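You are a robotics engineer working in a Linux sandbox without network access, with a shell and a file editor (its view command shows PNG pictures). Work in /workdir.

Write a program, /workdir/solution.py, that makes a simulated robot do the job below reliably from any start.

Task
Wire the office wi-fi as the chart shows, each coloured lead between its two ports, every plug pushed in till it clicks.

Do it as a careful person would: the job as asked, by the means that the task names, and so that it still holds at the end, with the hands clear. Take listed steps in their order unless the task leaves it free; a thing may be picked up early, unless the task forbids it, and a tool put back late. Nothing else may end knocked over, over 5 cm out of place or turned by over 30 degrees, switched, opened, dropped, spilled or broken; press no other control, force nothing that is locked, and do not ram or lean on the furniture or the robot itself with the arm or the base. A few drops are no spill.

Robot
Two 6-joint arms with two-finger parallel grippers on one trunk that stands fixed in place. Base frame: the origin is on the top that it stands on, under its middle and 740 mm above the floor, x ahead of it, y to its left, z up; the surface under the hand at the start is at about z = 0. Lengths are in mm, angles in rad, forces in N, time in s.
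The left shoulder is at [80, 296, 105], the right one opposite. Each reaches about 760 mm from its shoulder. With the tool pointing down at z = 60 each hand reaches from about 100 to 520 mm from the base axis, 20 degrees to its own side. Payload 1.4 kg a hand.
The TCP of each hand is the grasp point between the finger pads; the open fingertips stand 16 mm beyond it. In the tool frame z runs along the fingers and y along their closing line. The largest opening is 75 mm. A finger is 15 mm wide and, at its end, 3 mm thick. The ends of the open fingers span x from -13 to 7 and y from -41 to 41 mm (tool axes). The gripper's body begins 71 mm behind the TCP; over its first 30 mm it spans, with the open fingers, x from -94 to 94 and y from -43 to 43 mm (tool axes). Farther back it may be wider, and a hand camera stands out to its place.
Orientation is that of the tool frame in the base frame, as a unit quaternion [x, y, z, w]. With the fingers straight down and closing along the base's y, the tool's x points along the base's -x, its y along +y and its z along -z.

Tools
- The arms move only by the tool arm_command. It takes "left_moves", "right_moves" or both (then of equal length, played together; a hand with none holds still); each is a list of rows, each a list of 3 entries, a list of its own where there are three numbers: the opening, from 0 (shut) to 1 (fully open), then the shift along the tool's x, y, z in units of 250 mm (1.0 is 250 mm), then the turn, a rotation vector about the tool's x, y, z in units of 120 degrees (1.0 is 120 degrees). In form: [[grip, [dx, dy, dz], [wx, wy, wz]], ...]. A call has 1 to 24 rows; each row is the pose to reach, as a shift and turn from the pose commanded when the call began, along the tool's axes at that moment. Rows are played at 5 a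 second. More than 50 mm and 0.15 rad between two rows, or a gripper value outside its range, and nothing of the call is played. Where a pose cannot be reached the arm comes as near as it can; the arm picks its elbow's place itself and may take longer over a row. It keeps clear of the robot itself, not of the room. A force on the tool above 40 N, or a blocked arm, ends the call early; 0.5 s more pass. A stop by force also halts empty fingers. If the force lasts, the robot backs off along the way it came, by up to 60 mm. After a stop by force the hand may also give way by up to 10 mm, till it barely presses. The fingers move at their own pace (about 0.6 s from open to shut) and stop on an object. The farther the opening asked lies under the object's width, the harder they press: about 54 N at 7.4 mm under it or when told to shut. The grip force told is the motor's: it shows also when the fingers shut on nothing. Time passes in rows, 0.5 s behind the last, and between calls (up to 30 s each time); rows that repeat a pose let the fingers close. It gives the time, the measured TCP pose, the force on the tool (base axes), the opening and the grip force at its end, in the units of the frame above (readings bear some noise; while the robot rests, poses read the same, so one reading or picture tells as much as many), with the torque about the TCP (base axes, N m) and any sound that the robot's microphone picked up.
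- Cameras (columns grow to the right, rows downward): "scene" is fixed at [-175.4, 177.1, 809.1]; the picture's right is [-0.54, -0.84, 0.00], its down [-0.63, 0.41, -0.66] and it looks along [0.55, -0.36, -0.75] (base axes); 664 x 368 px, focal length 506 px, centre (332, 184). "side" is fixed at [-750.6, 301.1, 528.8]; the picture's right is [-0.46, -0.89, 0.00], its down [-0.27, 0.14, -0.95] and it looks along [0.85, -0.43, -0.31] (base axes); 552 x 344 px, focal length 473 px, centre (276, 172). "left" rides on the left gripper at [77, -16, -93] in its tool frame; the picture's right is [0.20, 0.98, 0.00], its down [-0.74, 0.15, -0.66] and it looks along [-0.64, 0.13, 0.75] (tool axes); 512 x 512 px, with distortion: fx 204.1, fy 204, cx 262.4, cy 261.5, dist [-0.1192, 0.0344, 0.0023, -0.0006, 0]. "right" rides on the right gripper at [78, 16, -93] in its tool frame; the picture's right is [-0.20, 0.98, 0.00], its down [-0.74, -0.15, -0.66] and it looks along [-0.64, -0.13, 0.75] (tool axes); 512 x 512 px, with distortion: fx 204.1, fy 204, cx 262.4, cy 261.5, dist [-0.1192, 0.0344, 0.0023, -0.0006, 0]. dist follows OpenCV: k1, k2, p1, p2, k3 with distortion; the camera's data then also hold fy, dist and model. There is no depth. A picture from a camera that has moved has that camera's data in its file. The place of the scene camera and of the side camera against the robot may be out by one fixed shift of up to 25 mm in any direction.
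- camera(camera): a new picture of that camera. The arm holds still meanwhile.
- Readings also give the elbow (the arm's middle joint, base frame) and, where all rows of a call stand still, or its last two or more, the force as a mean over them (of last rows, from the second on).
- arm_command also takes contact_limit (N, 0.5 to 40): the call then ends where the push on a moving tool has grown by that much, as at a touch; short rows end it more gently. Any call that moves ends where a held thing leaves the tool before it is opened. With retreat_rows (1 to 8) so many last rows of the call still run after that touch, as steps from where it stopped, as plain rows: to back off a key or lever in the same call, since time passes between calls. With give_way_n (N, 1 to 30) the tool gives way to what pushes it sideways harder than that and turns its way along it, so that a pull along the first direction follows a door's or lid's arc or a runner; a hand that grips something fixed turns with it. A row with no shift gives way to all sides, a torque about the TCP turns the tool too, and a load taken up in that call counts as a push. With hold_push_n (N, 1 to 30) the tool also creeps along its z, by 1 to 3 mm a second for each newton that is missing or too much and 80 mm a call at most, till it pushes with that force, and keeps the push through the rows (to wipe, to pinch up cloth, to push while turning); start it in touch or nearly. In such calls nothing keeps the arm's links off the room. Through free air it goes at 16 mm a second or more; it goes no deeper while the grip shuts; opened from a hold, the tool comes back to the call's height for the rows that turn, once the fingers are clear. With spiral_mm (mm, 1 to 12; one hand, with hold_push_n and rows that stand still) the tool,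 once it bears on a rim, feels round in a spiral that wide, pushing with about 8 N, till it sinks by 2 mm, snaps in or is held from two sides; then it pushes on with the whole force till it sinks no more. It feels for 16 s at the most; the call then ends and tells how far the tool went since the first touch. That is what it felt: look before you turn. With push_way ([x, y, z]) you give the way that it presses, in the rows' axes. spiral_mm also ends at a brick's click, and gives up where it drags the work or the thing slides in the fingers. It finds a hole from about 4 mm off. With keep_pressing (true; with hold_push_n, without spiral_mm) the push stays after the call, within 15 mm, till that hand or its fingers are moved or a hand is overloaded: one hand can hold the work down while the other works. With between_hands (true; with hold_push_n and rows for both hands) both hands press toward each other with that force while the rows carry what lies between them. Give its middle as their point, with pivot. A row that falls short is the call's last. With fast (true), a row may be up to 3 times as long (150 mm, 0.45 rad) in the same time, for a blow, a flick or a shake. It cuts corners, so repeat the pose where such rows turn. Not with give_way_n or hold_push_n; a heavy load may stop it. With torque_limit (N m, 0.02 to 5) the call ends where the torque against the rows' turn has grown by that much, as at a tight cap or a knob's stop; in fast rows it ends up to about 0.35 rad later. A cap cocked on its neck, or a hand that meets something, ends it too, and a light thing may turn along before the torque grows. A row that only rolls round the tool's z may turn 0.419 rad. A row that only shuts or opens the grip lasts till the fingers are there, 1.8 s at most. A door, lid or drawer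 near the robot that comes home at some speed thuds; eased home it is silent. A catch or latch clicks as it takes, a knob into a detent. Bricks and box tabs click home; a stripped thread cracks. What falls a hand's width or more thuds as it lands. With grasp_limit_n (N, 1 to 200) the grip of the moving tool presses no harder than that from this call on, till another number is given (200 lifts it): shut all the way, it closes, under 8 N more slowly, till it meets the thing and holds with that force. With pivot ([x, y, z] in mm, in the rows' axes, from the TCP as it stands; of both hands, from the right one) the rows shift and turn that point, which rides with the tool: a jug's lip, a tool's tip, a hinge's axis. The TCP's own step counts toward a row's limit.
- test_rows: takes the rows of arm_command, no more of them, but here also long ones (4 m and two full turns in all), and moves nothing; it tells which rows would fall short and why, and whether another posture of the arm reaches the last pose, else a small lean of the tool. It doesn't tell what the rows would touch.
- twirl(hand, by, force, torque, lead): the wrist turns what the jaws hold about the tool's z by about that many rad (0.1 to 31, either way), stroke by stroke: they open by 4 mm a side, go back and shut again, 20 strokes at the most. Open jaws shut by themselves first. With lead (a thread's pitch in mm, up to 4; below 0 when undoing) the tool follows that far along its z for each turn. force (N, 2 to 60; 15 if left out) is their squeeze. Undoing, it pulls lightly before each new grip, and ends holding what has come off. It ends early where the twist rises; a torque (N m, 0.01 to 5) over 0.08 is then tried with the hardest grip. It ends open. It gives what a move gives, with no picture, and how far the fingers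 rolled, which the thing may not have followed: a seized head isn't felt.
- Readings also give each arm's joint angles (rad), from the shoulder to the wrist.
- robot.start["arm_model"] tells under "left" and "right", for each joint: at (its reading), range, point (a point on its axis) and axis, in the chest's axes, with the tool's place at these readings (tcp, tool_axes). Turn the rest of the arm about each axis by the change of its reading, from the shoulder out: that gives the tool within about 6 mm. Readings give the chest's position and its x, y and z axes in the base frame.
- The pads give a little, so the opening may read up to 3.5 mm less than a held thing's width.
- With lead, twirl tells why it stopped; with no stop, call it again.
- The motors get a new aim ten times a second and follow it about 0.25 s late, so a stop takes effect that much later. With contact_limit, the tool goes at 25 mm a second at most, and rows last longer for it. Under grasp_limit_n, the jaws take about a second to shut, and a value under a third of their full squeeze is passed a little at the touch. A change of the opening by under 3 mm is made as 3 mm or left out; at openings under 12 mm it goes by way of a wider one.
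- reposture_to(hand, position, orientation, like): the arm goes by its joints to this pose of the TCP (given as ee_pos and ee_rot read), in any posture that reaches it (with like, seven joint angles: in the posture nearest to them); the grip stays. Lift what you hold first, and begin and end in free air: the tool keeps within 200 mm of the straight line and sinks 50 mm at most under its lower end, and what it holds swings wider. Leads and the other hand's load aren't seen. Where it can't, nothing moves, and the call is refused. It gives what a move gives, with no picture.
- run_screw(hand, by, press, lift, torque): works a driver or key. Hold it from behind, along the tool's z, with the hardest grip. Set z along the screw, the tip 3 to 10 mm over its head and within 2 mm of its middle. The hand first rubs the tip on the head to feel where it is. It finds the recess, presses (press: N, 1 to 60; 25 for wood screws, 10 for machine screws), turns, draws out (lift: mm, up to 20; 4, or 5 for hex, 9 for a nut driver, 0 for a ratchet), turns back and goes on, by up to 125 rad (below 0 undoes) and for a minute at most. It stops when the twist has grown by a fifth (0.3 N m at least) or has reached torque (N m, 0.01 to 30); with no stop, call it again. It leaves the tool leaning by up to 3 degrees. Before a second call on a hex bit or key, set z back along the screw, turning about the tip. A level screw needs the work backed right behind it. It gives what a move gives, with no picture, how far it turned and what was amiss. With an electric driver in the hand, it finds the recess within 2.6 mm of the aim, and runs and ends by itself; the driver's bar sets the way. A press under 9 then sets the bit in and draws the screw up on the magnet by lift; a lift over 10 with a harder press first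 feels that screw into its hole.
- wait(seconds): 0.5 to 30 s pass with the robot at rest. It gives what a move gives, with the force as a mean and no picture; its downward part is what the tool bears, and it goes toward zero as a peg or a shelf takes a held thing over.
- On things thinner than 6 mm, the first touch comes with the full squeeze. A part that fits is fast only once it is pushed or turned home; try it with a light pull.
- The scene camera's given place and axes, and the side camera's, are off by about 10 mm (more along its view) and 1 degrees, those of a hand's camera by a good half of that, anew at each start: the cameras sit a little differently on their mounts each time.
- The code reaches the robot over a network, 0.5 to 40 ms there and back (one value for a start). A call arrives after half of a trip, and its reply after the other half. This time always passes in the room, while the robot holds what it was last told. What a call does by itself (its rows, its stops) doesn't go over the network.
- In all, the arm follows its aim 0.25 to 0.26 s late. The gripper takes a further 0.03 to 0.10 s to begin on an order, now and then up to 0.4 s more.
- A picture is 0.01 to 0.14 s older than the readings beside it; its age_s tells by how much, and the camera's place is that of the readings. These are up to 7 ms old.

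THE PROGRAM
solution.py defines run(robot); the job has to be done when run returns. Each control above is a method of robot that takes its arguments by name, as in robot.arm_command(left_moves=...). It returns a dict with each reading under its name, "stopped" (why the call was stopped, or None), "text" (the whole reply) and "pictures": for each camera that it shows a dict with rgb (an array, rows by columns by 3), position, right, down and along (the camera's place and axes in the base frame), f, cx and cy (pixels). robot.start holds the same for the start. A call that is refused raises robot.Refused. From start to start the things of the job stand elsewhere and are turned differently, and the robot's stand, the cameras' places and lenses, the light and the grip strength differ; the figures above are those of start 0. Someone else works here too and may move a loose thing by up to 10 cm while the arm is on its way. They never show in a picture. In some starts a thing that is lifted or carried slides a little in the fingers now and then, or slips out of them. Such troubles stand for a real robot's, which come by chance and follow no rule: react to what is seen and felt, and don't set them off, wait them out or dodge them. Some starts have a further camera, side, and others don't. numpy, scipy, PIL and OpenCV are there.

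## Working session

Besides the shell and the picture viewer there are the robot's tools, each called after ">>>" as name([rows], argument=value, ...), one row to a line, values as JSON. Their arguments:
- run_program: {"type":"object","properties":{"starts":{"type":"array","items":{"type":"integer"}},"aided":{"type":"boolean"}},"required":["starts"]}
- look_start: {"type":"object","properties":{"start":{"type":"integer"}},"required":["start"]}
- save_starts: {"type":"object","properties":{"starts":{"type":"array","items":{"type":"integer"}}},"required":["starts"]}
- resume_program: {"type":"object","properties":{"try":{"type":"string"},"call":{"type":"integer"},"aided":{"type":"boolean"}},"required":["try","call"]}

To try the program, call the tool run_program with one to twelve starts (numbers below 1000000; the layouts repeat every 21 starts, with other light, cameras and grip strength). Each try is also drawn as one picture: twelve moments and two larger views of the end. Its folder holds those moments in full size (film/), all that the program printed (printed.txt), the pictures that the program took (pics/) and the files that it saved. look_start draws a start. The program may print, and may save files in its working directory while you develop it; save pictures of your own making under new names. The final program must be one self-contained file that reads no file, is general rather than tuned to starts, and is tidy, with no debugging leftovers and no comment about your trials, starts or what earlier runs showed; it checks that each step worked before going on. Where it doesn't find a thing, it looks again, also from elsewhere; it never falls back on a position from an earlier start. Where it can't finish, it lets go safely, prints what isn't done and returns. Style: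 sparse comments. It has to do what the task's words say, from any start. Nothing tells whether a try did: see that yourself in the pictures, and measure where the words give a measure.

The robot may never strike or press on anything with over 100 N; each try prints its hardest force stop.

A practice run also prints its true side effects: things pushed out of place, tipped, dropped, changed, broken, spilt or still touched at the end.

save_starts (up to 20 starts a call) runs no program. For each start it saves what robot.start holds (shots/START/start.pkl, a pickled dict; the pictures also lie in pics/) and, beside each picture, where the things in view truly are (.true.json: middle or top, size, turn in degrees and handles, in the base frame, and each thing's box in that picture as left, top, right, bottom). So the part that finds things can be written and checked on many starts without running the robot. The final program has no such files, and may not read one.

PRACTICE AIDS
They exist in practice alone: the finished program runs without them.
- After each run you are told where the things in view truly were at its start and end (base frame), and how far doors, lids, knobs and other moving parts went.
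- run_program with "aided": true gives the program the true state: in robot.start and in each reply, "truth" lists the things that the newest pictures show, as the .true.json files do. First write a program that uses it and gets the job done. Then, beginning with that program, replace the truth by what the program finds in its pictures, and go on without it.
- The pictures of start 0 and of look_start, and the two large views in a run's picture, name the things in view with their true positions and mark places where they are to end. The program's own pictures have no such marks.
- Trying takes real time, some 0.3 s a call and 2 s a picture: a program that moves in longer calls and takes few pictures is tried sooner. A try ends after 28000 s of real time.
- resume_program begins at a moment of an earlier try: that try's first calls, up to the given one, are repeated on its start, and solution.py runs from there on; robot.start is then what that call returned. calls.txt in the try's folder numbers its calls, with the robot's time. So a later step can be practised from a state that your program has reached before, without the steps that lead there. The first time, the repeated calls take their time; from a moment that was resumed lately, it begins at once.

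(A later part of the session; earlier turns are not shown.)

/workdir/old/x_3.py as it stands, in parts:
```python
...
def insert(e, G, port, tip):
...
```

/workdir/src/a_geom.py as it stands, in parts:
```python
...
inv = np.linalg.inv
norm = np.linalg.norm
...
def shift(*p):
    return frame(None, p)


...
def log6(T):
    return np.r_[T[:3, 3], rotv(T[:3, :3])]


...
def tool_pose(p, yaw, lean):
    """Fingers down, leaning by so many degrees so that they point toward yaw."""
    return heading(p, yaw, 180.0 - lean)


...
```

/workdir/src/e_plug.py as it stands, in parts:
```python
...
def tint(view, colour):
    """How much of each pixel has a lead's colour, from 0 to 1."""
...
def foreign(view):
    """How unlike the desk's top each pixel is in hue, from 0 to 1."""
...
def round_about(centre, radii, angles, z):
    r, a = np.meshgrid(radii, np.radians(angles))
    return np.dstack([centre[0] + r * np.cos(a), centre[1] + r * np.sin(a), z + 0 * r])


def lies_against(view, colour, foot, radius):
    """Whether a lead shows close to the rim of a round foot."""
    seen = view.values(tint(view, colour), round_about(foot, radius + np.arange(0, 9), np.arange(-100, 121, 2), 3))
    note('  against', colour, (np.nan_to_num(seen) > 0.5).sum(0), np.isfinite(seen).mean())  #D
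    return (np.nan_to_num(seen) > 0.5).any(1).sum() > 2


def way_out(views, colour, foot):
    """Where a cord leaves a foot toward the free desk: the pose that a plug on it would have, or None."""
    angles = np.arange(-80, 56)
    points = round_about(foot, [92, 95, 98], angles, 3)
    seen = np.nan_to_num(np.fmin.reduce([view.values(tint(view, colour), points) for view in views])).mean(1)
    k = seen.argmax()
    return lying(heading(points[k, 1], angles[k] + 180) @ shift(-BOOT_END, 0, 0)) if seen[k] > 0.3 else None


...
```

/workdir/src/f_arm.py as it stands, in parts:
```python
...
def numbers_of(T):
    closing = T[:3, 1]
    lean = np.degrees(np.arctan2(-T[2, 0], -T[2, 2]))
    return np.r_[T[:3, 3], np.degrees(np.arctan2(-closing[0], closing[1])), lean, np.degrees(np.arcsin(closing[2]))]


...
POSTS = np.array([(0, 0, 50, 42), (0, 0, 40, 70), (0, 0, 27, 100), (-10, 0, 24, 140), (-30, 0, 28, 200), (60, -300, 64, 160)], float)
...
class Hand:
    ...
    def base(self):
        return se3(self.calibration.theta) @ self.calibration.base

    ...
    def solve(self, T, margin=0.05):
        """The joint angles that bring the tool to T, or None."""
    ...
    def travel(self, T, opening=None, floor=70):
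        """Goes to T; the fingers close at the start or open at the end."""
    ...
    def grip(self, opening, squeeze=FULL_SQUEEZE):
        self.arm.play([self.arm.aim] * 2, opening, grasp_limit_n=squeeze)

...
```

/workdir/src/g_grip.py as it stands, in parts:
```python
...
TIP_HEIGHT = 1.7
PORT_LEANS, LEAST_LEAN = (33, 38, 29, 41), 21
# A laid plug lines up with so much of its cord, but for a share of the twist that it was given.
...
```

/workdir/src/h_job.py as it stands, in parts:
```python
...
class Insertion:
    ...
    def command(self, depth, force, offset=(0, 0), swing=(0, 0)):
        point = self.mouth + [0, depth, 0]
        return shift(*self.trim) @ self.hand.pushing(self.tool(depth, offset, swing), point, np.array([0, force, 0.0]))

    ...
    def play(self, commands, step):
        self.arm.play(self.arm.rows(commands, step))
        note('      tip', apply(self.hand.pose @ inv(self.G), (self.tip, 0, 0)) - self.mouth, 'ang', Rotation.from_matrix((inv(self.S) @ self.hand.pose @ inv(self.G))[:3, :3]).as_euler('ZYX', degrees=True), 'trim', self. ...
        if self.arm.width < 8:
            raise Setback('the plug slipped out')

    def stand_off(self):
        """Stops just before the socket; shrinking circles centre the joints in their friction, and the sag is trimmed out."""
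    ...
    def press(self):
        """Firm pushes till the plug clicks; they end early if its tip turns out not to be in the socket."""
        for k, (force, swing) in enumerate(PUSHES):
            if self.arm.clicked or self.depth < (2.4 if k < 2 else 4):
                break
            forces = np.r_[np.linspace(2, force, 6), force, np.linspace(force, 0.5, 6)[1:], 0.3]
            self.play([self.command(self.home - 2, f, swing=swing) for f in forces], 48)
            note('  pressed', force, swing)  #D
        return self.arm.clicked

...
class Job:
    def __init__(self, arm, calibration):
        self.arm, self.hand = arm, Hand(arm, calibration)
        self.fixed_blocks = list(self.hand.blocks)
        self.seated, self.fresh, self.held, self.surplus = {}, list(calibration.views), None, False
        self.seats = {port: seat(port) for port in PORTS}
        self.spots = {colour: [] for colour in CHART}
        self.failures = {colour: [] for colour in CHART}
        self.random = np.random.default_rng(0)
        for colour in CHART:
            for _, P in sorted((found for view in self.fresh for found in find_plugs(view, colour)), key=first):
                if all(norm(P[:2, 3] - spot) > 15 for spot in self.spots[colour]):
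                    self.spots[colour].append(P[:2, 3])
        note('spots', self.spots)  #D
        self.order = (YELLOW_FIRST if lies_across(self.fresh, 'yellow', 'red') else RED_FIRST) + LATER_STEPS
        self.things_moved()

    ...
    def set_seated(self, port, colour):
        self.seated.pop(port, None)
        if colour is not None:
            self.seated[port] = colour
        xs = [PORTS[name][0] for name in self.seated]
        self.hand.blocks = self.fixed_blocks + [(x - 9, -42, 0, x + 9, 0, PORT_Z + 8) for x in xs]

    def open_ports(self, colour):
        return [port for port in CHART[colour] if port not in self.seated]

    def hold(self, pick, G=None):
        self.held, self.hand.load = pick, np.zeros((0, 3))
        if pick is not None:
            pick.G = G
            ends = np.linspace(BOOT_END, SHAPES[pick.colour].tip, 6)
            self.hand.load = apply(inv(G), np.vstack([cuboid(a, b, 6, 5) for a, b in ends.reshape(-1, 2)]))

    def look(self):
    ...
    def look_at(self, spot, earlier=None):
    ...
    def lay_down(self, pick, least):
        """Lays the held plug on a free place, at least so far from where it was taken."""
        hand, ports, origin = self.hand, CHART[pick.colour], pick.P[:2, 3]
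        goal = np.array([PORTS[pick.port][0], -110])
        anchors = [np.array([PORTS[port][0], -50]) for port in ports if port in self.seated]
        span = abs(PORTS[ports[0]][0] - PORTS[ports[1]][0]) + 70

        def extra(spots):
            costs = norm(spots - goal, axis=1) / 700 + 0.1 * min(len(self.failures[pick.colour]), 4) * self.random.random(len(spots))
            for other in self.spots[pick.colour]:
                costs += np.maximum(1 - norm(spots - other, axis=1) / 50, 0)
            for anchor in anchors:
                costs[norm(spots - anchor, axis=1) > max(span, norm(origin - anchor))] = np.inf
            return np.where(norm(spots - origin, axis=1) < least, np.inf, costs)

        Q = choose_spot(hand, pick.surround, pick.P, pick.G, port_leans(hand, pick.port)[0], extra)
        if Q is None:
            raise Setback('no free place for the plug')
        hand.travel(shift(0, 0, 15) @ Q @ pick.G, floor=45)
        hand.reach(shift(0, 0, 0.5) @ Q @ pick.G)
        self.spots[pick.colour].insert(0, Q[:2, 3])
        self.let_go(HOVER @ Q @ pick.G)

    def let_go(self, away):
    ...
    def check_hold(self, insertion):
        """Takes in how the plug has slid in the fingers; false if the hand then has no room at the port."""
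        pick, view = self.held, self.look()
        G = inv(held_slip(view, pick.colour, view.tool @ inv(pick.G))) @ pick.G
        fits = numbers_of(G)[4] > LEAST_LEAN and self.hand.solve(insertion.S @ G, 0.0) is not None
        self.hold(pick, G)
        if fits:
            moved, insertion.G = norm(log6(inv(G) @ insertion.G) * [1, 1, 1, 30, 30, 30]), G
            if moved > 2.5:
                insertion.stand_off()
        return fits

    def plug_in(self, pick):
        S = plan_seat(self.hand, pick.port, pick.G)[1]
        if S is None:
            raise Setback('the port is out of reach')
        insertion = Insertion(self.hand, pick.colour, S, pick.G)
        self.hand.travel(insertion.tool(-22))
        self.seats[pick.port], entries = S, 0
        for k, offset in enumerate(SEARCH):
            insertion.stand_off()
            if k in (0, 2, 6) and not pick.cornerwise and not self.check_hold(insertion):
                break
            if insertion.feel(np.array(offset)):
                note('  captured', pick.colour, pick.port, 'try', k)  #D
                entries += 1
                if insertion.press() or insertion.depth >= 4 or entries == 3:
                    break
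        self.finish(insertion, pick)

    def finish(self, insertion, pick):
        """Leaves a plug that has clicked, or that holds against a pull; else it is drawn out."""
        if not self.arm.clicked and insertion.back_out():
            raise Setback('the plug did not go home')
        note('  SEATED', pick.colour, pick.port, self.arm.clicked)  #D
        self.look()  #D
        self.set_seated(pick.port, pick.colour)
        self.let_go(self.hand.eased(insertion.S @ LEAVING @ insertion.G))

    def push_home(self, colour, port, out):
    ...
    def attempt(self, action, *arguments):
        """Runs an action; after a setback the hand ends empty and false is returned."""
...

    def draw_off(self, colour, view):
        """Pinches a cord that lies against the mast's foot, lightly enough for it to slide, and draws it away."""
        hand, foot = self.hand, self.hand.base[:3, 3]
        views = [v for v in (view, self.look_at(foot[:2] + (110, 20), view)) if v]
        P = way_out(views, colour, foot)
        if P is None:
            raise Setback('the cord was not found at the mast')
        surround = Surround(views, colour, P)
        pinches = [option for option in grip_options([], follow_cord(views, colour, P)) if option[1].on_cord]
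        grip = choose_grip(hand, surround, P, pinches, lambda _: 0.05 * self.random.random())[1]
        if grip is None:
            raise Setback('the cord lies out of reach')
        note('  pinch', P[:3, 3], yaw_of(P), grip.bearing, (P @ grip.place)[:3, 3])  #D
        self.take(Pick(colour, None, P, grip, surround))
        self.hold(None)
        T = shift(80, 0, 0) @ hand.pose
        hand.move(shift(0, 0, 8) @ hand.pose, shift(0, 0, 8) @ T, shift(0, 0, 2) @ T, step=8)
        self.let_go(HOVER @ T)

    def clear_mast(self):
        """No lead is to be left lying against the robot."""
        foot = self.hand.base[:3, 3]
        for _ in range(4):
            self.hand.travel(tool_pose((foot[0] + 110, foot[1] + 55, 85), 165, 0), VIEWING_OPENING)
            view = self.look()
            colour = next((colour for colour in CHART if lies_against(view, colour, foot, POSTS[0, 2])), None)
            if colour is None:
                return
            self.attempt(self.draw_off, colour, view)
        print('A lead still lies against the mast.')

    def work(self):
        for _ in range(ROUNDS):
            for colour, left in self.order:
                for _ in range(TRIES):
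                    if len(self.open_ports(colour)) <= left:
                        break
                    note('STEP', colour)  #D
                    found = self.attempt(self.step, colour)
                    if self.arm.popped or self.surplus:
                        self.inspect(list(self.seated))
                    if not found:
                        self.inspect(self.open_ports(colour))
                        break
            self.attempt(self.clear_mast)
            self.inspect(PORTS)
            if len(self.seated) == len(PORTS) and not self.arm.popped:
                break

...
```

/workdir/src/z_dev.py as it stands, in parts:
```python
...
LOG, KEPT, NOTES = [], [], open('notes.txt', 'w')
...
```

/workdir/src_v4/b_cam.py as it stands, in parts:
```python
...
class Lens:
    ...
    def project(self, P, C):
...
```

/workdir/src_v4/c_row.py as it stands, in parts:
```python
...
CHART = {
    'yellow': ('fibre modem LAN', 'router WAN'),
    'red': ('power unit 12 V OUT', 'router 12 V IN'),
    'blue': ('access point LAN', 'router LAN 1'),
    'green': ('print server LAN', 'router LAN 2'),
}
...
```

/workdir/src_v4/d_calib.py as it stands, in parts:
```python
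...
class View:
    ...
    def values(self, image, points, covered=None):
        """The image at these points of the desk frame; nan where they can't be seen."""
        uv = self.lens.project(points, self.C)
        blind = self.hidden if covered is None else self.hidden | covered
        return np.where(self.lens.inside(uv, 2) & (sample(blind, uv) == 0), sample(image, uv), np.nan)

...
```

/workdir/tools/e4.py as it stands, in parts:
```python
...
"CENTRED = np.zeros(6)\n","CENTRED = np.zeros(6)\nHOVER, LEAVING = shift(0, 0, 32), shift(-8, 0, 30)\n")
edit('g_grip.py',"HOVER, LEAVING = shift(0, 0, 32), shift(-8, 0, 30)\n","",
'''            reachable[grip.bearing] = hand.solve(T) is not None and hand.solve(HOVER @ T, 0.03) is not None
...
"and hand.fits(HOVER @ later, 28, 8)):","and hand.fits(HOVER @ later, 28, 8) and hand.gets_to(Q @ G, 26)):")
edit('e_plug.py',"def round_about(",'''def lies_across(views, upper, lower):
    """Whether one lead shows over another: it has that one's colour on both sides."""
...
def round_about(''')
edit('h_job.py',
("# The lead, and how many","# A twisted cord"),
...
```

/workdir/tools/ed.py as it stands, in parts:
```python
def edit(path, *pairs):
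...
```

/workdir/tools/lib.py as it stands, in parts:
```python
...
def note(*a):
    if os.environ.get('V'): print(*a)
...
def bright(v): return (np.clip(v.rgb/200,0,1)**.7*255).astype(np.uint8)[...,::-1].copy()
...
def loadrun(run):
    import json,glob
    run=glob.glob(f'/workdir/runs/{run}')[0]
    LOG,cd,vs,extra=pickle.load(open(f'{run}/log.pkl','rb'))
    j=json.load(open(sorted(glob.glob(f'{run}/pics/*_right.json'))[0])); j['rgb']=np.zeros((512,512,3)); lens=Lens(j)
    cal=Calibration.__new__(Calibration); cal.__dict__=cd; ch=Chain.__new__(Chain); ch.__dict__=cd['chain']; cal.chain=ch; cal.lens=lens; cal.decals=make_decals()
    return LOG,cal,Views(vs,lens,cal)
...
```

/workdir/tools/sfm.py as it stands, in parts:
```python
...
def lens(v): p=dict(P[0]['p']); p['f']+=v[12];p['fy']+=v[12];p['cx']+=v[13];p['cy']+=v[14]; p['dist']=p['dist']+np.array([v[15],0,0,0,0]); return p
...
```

View /workdir/view/a.png

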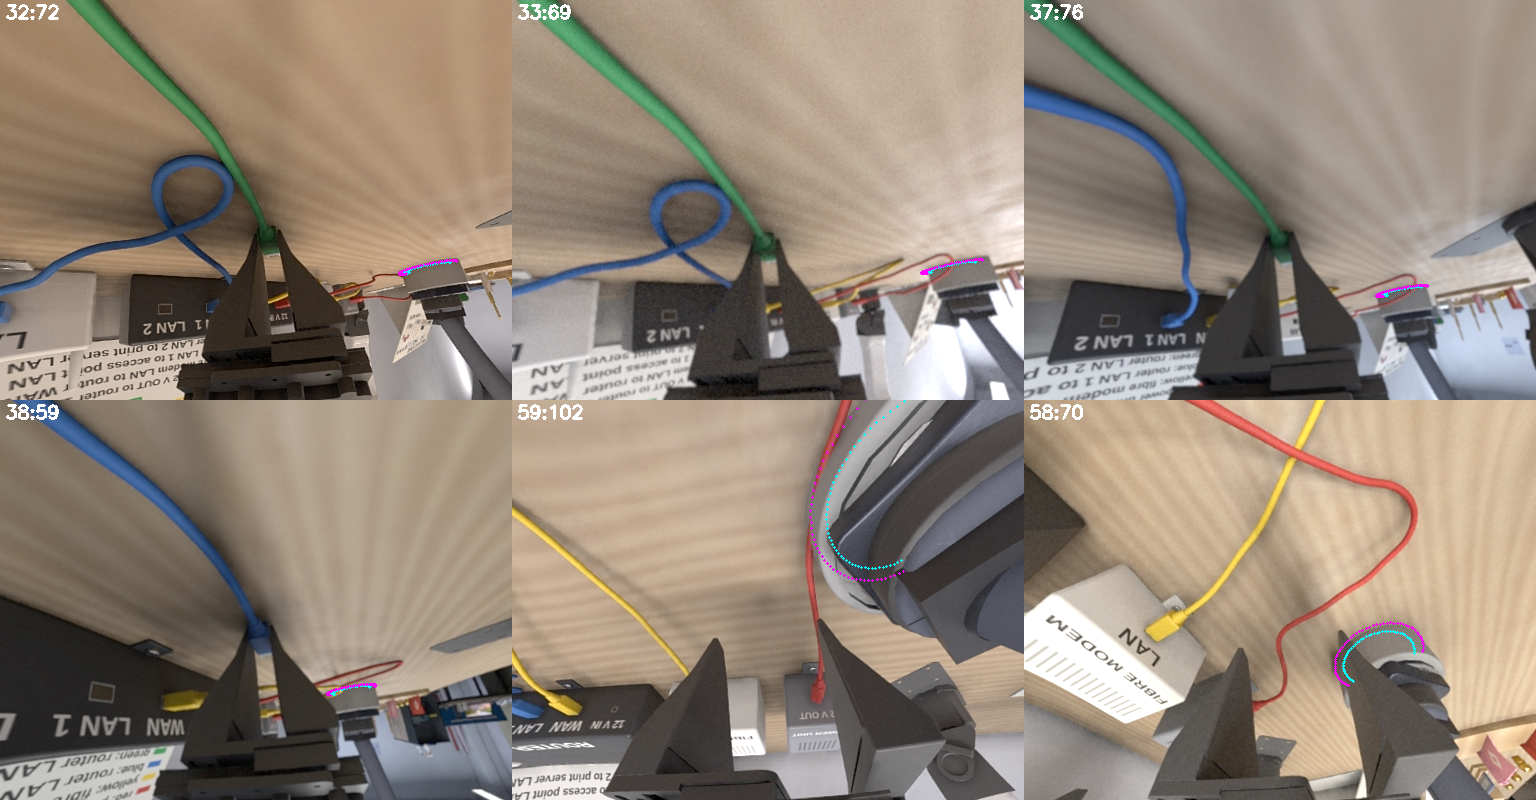

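```bash
cd /workdir/tools; grep -n "def values" -A12 ../src/*.py | cut -d- -f3- | head -16; cat > e6.py <<'EOF'
from ed import edit
edit('e_plug.py',
("def lies_against(","def way_out("),
'''def find_foot(views, guess, radius):
    """The middle of a round foot, from the part of its rim that faces each camera."""
    def contrast(centre):
        total = 0
        for view in views:
            facing = np.degrees(np.arctan2(*(view.C[:2, 3] - centre)[::-1]))
            rim = round_about(centre, radius + np.array([-5, -2, 2, 5]), facing + np.arange(-72, 73, 4), 0)
            total += np.nansum(view.values(foreign(view) * (1 - np.max([tint(view, colour) for colour in CHART], 0)), rim) @ [1, 1, -1, -1])
        return total

    return max((guess[:2] + d for d in product(range(-16, 17, 2), repeat=2)), key=contrast)


def lies_against(views, colour, foot, radius):
    """Whether a lead shows at the side of a round foot, at the same place in all the pictures."""
    side = np.vstack([round_about(foot, radius + np.arange(0, 6), np.arange(-100, 121, 2), z) for z in range(2, 40, 3)])
    seen = np.array([view.values(tint(view, colour), side) for view in views])
    note('  against', colour, len(views), (np.nan_to_num(np.fmin.reduce(seen)) > 0.5).sum(0), (np.nan_to_num(seen.min(0)) > 0.5).sum(0))  #D
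    return (np.nan_to_num(seen.min(0)) > 0.5).sum() > 2


''')
EOF
python e6.py; cat > ms.py <<'EOF'
from lib import *
ims=[]
for a in sys.argv[1:]:
    run,ids=a.split(':'); LOG,cal,V=loadrun(run); ids=list(map(int,ids.split(','))); vs=[V[i] for i in ids]
    t=time.time(); g=vs[0].base[:3,3]; f1=find_foot(vs[:1],g,50); foot=find_foot(vs,g,50); print(a,g[:2],f1,foot,round(time.time()-t,1),lies_against(vs[:1],'red',f1,50),lies_against(vs,'red',foot,50))
    for i,v in zip(ids,vs):
        im=bright(v)
        uv=v.lens.project(round_about(foot,[50],np.arange(-100,121,4),0)[:,0],v.C)
        for p in uv: cv2.circle(im,tuple(np.int32(p)),1,(255,0,255),-1)
        cv2.putText(im,run[-2:]+':'+str(i),(135,18),0,0.6,(255,255,255),2); ims.append(im[:330,128:])
while len(ims)%4: ims.append(ims[0]*0)
cv2.imwrite('/workdir/view/a.png',np.vstack([np.hstack(ims[k:k+4]) for k in range(0,len(ims),4)]))
EOF
grep -B1 "against red \[[ 0-9]*[1-9]" ../runs/017_start{45,59}/notes.txt | grep -o "start[0-9]*\|view [0-9]*" | paste -sd' ' | sed 's/start[0-9]* start/start/g' | cut -c1-200; V=1 python ms.py 018_start62:62,63 018_start66:98,99 018_start66:101,102 018_start66:105,106 017_start59:101,102 018_start62:64,65
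```

```text
../src/d_calib.py:22:    def values(self, image, points, covered=None):
        """The image at these points of the desk frame; nan where they can't be seen."""
        uv = self.lens.project(points, self.C)
        blind = self.hidden if covered is None else self.hidden | covered
        return np.where(self.lens.inside(uv, 2) & (sample(blind, uv) == 0), sample(image, uv), np.nan)

    def forget(self):
        self.rgb = self.grey = self.hand = self.hidden = self.maps = None


class Calibration:
    """The errors of the arm's readings (base, joint offsets, play, sag, links, camera), fitted to the boxes' labels."""

start45 start45 start45 start45 start45 start45 start45 start45 start45 start45 start45 start45 start45 start45 start45 start59 start59 start59 start59 start59
  against red 1 [0 0 0 0 0 0] [0 0 0 0 0 0]
  against red 2 [0 0 0 0 0 0] [0 0 0 0 0 0]
018_start62:62,63 [-341.18 -155.9 ] [-357.18 -159.9 ] [-357.18 -163.9 ] 0.6 False False
  against red 1 [0 0 0 0 0 0] [0 0 0 0 0 0]
  against red 2 [ 2  7 15 21 29 34] [0 0 0 0 0 0]
018_start66:98,99 [-339.57 -154.11] [-355.57 -162.11] [-355.57 -162.11] 0.6 False False
  against red 1 [0 0 0 0 0 0] [0 0 0 0 0 0]
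  against red 2 [ 9 14 23 29 33 41] [0 0 0 0 0 0]
018_start66:101,102 [-339.27 -153.89] [-355.27 -161.89] [-355.27 -161.89] 0.6 False False
  against red 1 [0 0 0 0 0 0] [0 0 0 0 0 0]
  against red 2 [0 0 0 0 0 0] [0 0 0 0 0 0]
018_start66:105,106 [-339.17 -154.31] [-355.17 -162.31] [-355.17 -162.31] 0.5 False False
  against red 1 [ 76  86  87  92 100 105] [ 76  86  87  92 100 105]
  against red 2 [  0   9  28  57  93 136] [ 0  0  0  7 20 36]
017_start59:101,102 [-358.48 -165.97] [-358.48 -167.97] [-358.48 -159.97] 0.6 True True
  against red 1 [0 0 0 0 0 0] [0 0 0 0 0 0]
  against red 2 [0 0 0 0 0 0] [0 0 0 0 0 0]
018_start62:64,65 [-341.09 -155.9 ] [-357.09 -159.9 ] [-357.09 -163.9 ] 0.6 False False
```

View /workdir/view/a.png

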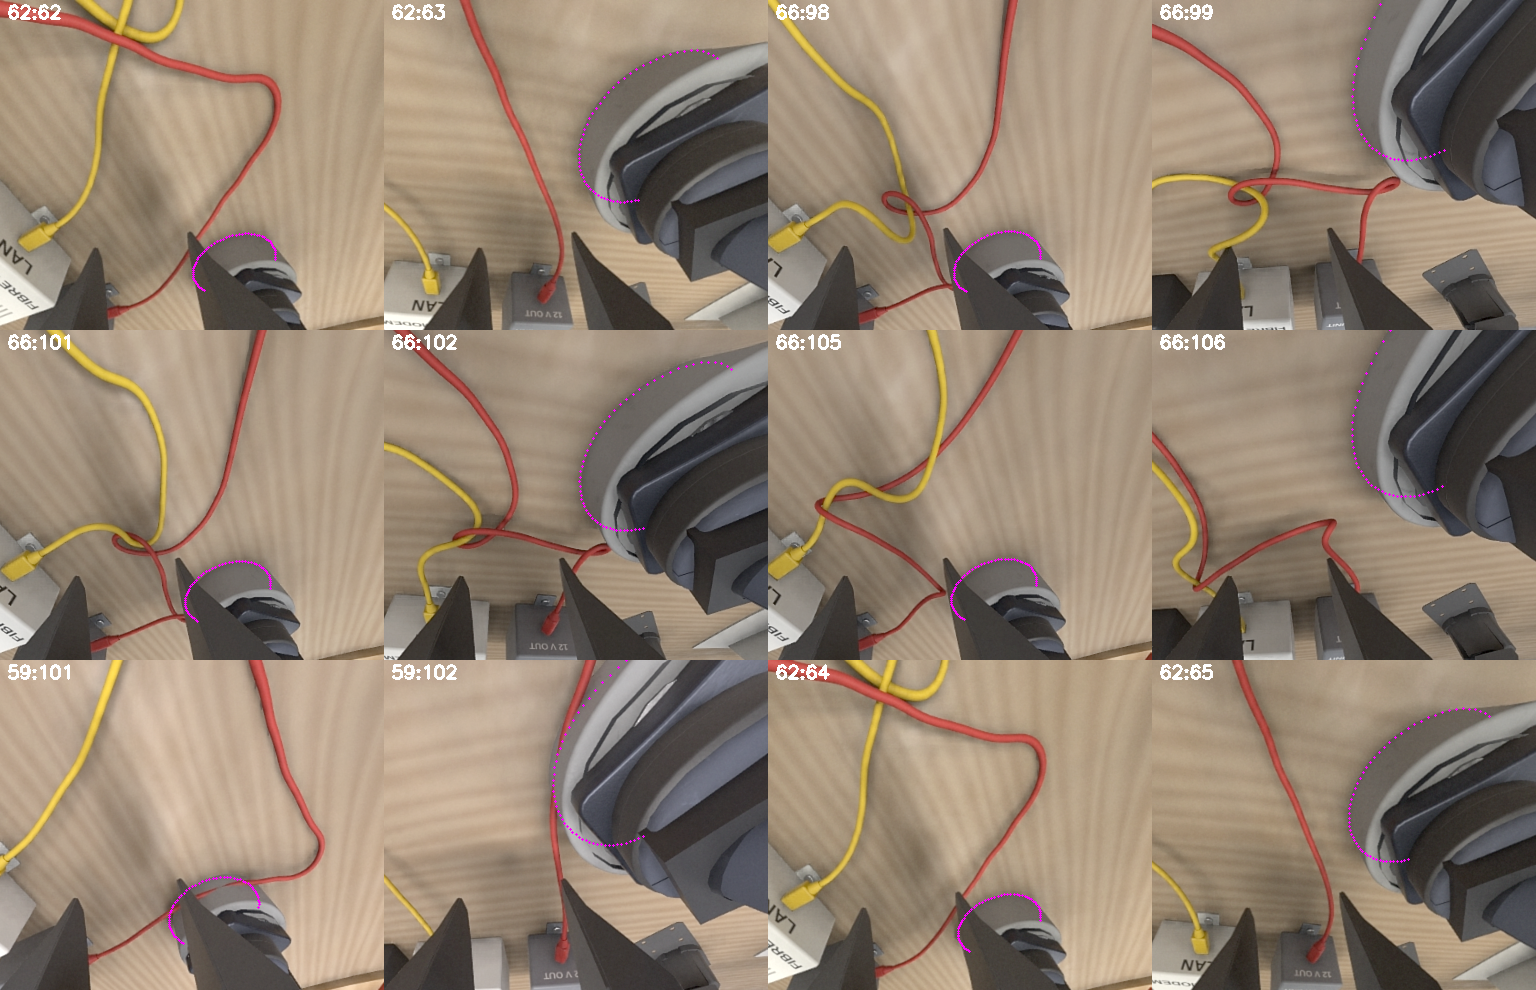

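```bash
cd /workdir/tools; cat > e7.py <<'EOF'
from ed import edit
edit('e_plug.py','range(-16, 17, 2)','range(-24, 25, 2)',
"            total += np.nansum(view.values(foreign(view) * (1 - np.max([tint(view, colour) for colour in CHART], 0)), rim) @ [1, 1, -1, -1])",
"            total += np.nansum(view.values(image, rim) @ [1, 1, -1, -1])",
"        for view in views:\n            facing","        for view, image in zip(views, images):\n            facing",
"    return max((guess[:2]","    images = [foreign(view) * (1 - np.max([tint(view, colour) for colour in CHART], 0)) for view in views]\n    return max((guess[:2]")
edit('g_grip.py',"PORT_LEANS, LEAST_LEAN = (33, 38, 29, 41), 21","PORT_LEANS, LEAST_LEAN, MOST_LEAN = (33, 38, 29, 41), 21, 47")
edit('h_job.py',
"            self.play([self.command(self.home - 2, f, swing=swing) for f in forces], 48)",
"            depth = min(self.home - 2, self.depth + 4)\n            self.play([self.command(depth, f, swing=swing) for f in forces], 48)",
"        self.failures = {colour: [] for colour in CHART}\n","        self.failures, self.lays = {colour: [] for colour in CHART}, dict.fromkeys(CHART, 0)\n",
'''        """Lays the held plug on a free place, at least so far from where it was taken."""
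        hand, ports, origin = self.hand, CHART[pick.colour], pick.P[:2, 3]
''','''        """Lays the held plug on a free place, at least so far from where it was taken; farther if it keeps springing back."""
        hand, ports, origin, lays = self.hand, CHART[pick.colour], pick.P[:2, 3], self.lays[pick.colour] % 4
''',
'''            costs = norm(spots - goal, axis=1) / 700 + 0.1 * min(len(self.failures[pick.colour]), 4) * self.random.random(len(spots))
''','''            costs = norm(spots - goal, axis=1) * (1 + lays) / 700 + np.maximum(30 + 35 * lays - norm(spots - origin, axis=1), 0) * lays / 200
            costs += 0.1 * min(len(self.failures[pick.colour]), 4) * self.random.random(len(spots))
''',
"        self.spots[pick.colour].insert(0, Q[:2, 3])\n","        self.spots[pick.colour].insert(0, Q[:2, 3])\n        self.lays[pick.colour] += 1\n",
"        self.set_seated(pick.port, pick.colour)\n","        self.set_seated(pick.port, pick.colour)\n        self.lays[pick.colour] = 0\n",
("        fits = numbers_of(G)[4] > LEAST_LEAN","    def plug_in("),
'''        poses = [insertion.S @ shift(-out, 0, 0) @ G for out in (0, 25)]
        if not (LEAST_LEAN < numbers_of(G)[4] < MOST_LEAN and all(self.hand.solve(T, 0.0) is not None for T in poses)):
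            self.hold(pick, shift(0, 0, 4) @ pick.grip.pose)
            return False
        self.hold(pick, G)
        moved, insertion.G = norm(log6(inv(G) @ insertion.G) * [1, 1, 1, 30, 30, 30]), G
        if moved > 2.5:
            insertion.stand_off()
        return True

''',
("    def draw_off(","        P = way_out("),
'''    def draw_off(self, colour, views, foot):
        """Pinches a cord that lies against the mast's foot, lightly enough for it to slide, and draws it away."""
        hand = self.hand
''',
("        foot = self.hand.base[:3, 3]\n        for _ in range(4)","        print('A lead still"),
'''        mast, radius = self.hand.base[:2, 3], POSTS[0, 2]
        for _ in range(4):
            self.hand.travel(tool_pose((*(mast + (110, 55)), 85), 165, 0), 20)
            view = self.look()
            views = [view, self.look_at(mast + (110, 20), view) or view]
            foot = find_foot(views, mast, radius)
            note('  foot', mast, foot)  #D
            colour = next((colour for colour in CHART if lies_against(views, colour, foot, radius)), None)
            if colour is None:
                return
            self.attempt(self.draw_off, colour, views, foot)
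''',
"            self.attempt(self.clear_mast)\n","            if not self.open_ports('red'):\n                self.attempt(self.clear_mast)\n")
EOF
python e7.py; ./build.sh z_dev.py; sed -n '/def check_hold/,/def finish/p' ../src/h_job.py; python ms.py 018_start62:62,63 017_start59:101,102
```

```text
built 2022
    def check_hold(self, insertion):
        """Takes in how the plug has slid in the fingers; false if the hand then has no room at the port."""
        pick, view = self.held, self.look()
        G = inv(held_slip(view, pick.colour, view.tool @ inv(pick.G))) @ pick.G
        poses = [insertion.S @ shift(-out, 0, 0) @ G for out in (0, 25)]
        if not (LEAST_LEAN < numbers_of(G)[4] < MOST_LEAN and all(self.hand.solve(T, 0.0) is not None for T in poses)):
            self.hold(pick, shift(0, 0, 4) @ pick.grip.pose)
            return False
        self.hold(pick, G)
        moved, insertion.G = norm(log6(inv(G) @ insertion.G) * [1, 1, 1, 30, 30, 30]), G
        if moved > 2.5:
            insertion.stand_off()
        return True

    def plug_in(self, pick):
        S = plan_seat(self.hand, pick.port, pick.G)[1]
        if S is None:
            raise Setback('the port is out of reach')
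        insertion = Insertion(self.hand, pick.colour, S, pick.G)
        self.hand.travel(insertion.tool(-22))
        self.seats[pick.port], entries = S, 0
        for k, offset in enumerate(SEARCH):
            insertion.stand_off()
            if k in (0, 2, 6) and not pick.cornerwise and not self.check_hold(insertion):
                break
            if insertion.feel(np.array(offset)):
                note('  captured', pick.colour, pick.port, 'try', k)  #D
                entries += 1
                if insertion.press() or insertion.depth >= 4 or entries == 3:
                    break
        self.finish(insertion, pick)

    def finish(self, insertion, pick):
018_start62:62,63 [-341.18 -155.9 ] [-359.18 -161.9 ] [-357.18 -163.9 ] 0.3 False False
017_start59:101,102 [-358.48 -165.97] [-376.48 -173.97] [-358.48 -159.97] 0.3 True True
```

```bash
cd /workdir/tools; sed -i 's/self.hold(pick, shift(0, 0, 4) @ pick.grip.pose)/self.hold(pick, shift(0, 0, 4) @ pick.G)/' ../src/h_job.py; ./build.sh z_dev.py
```

```text
built 2022
```

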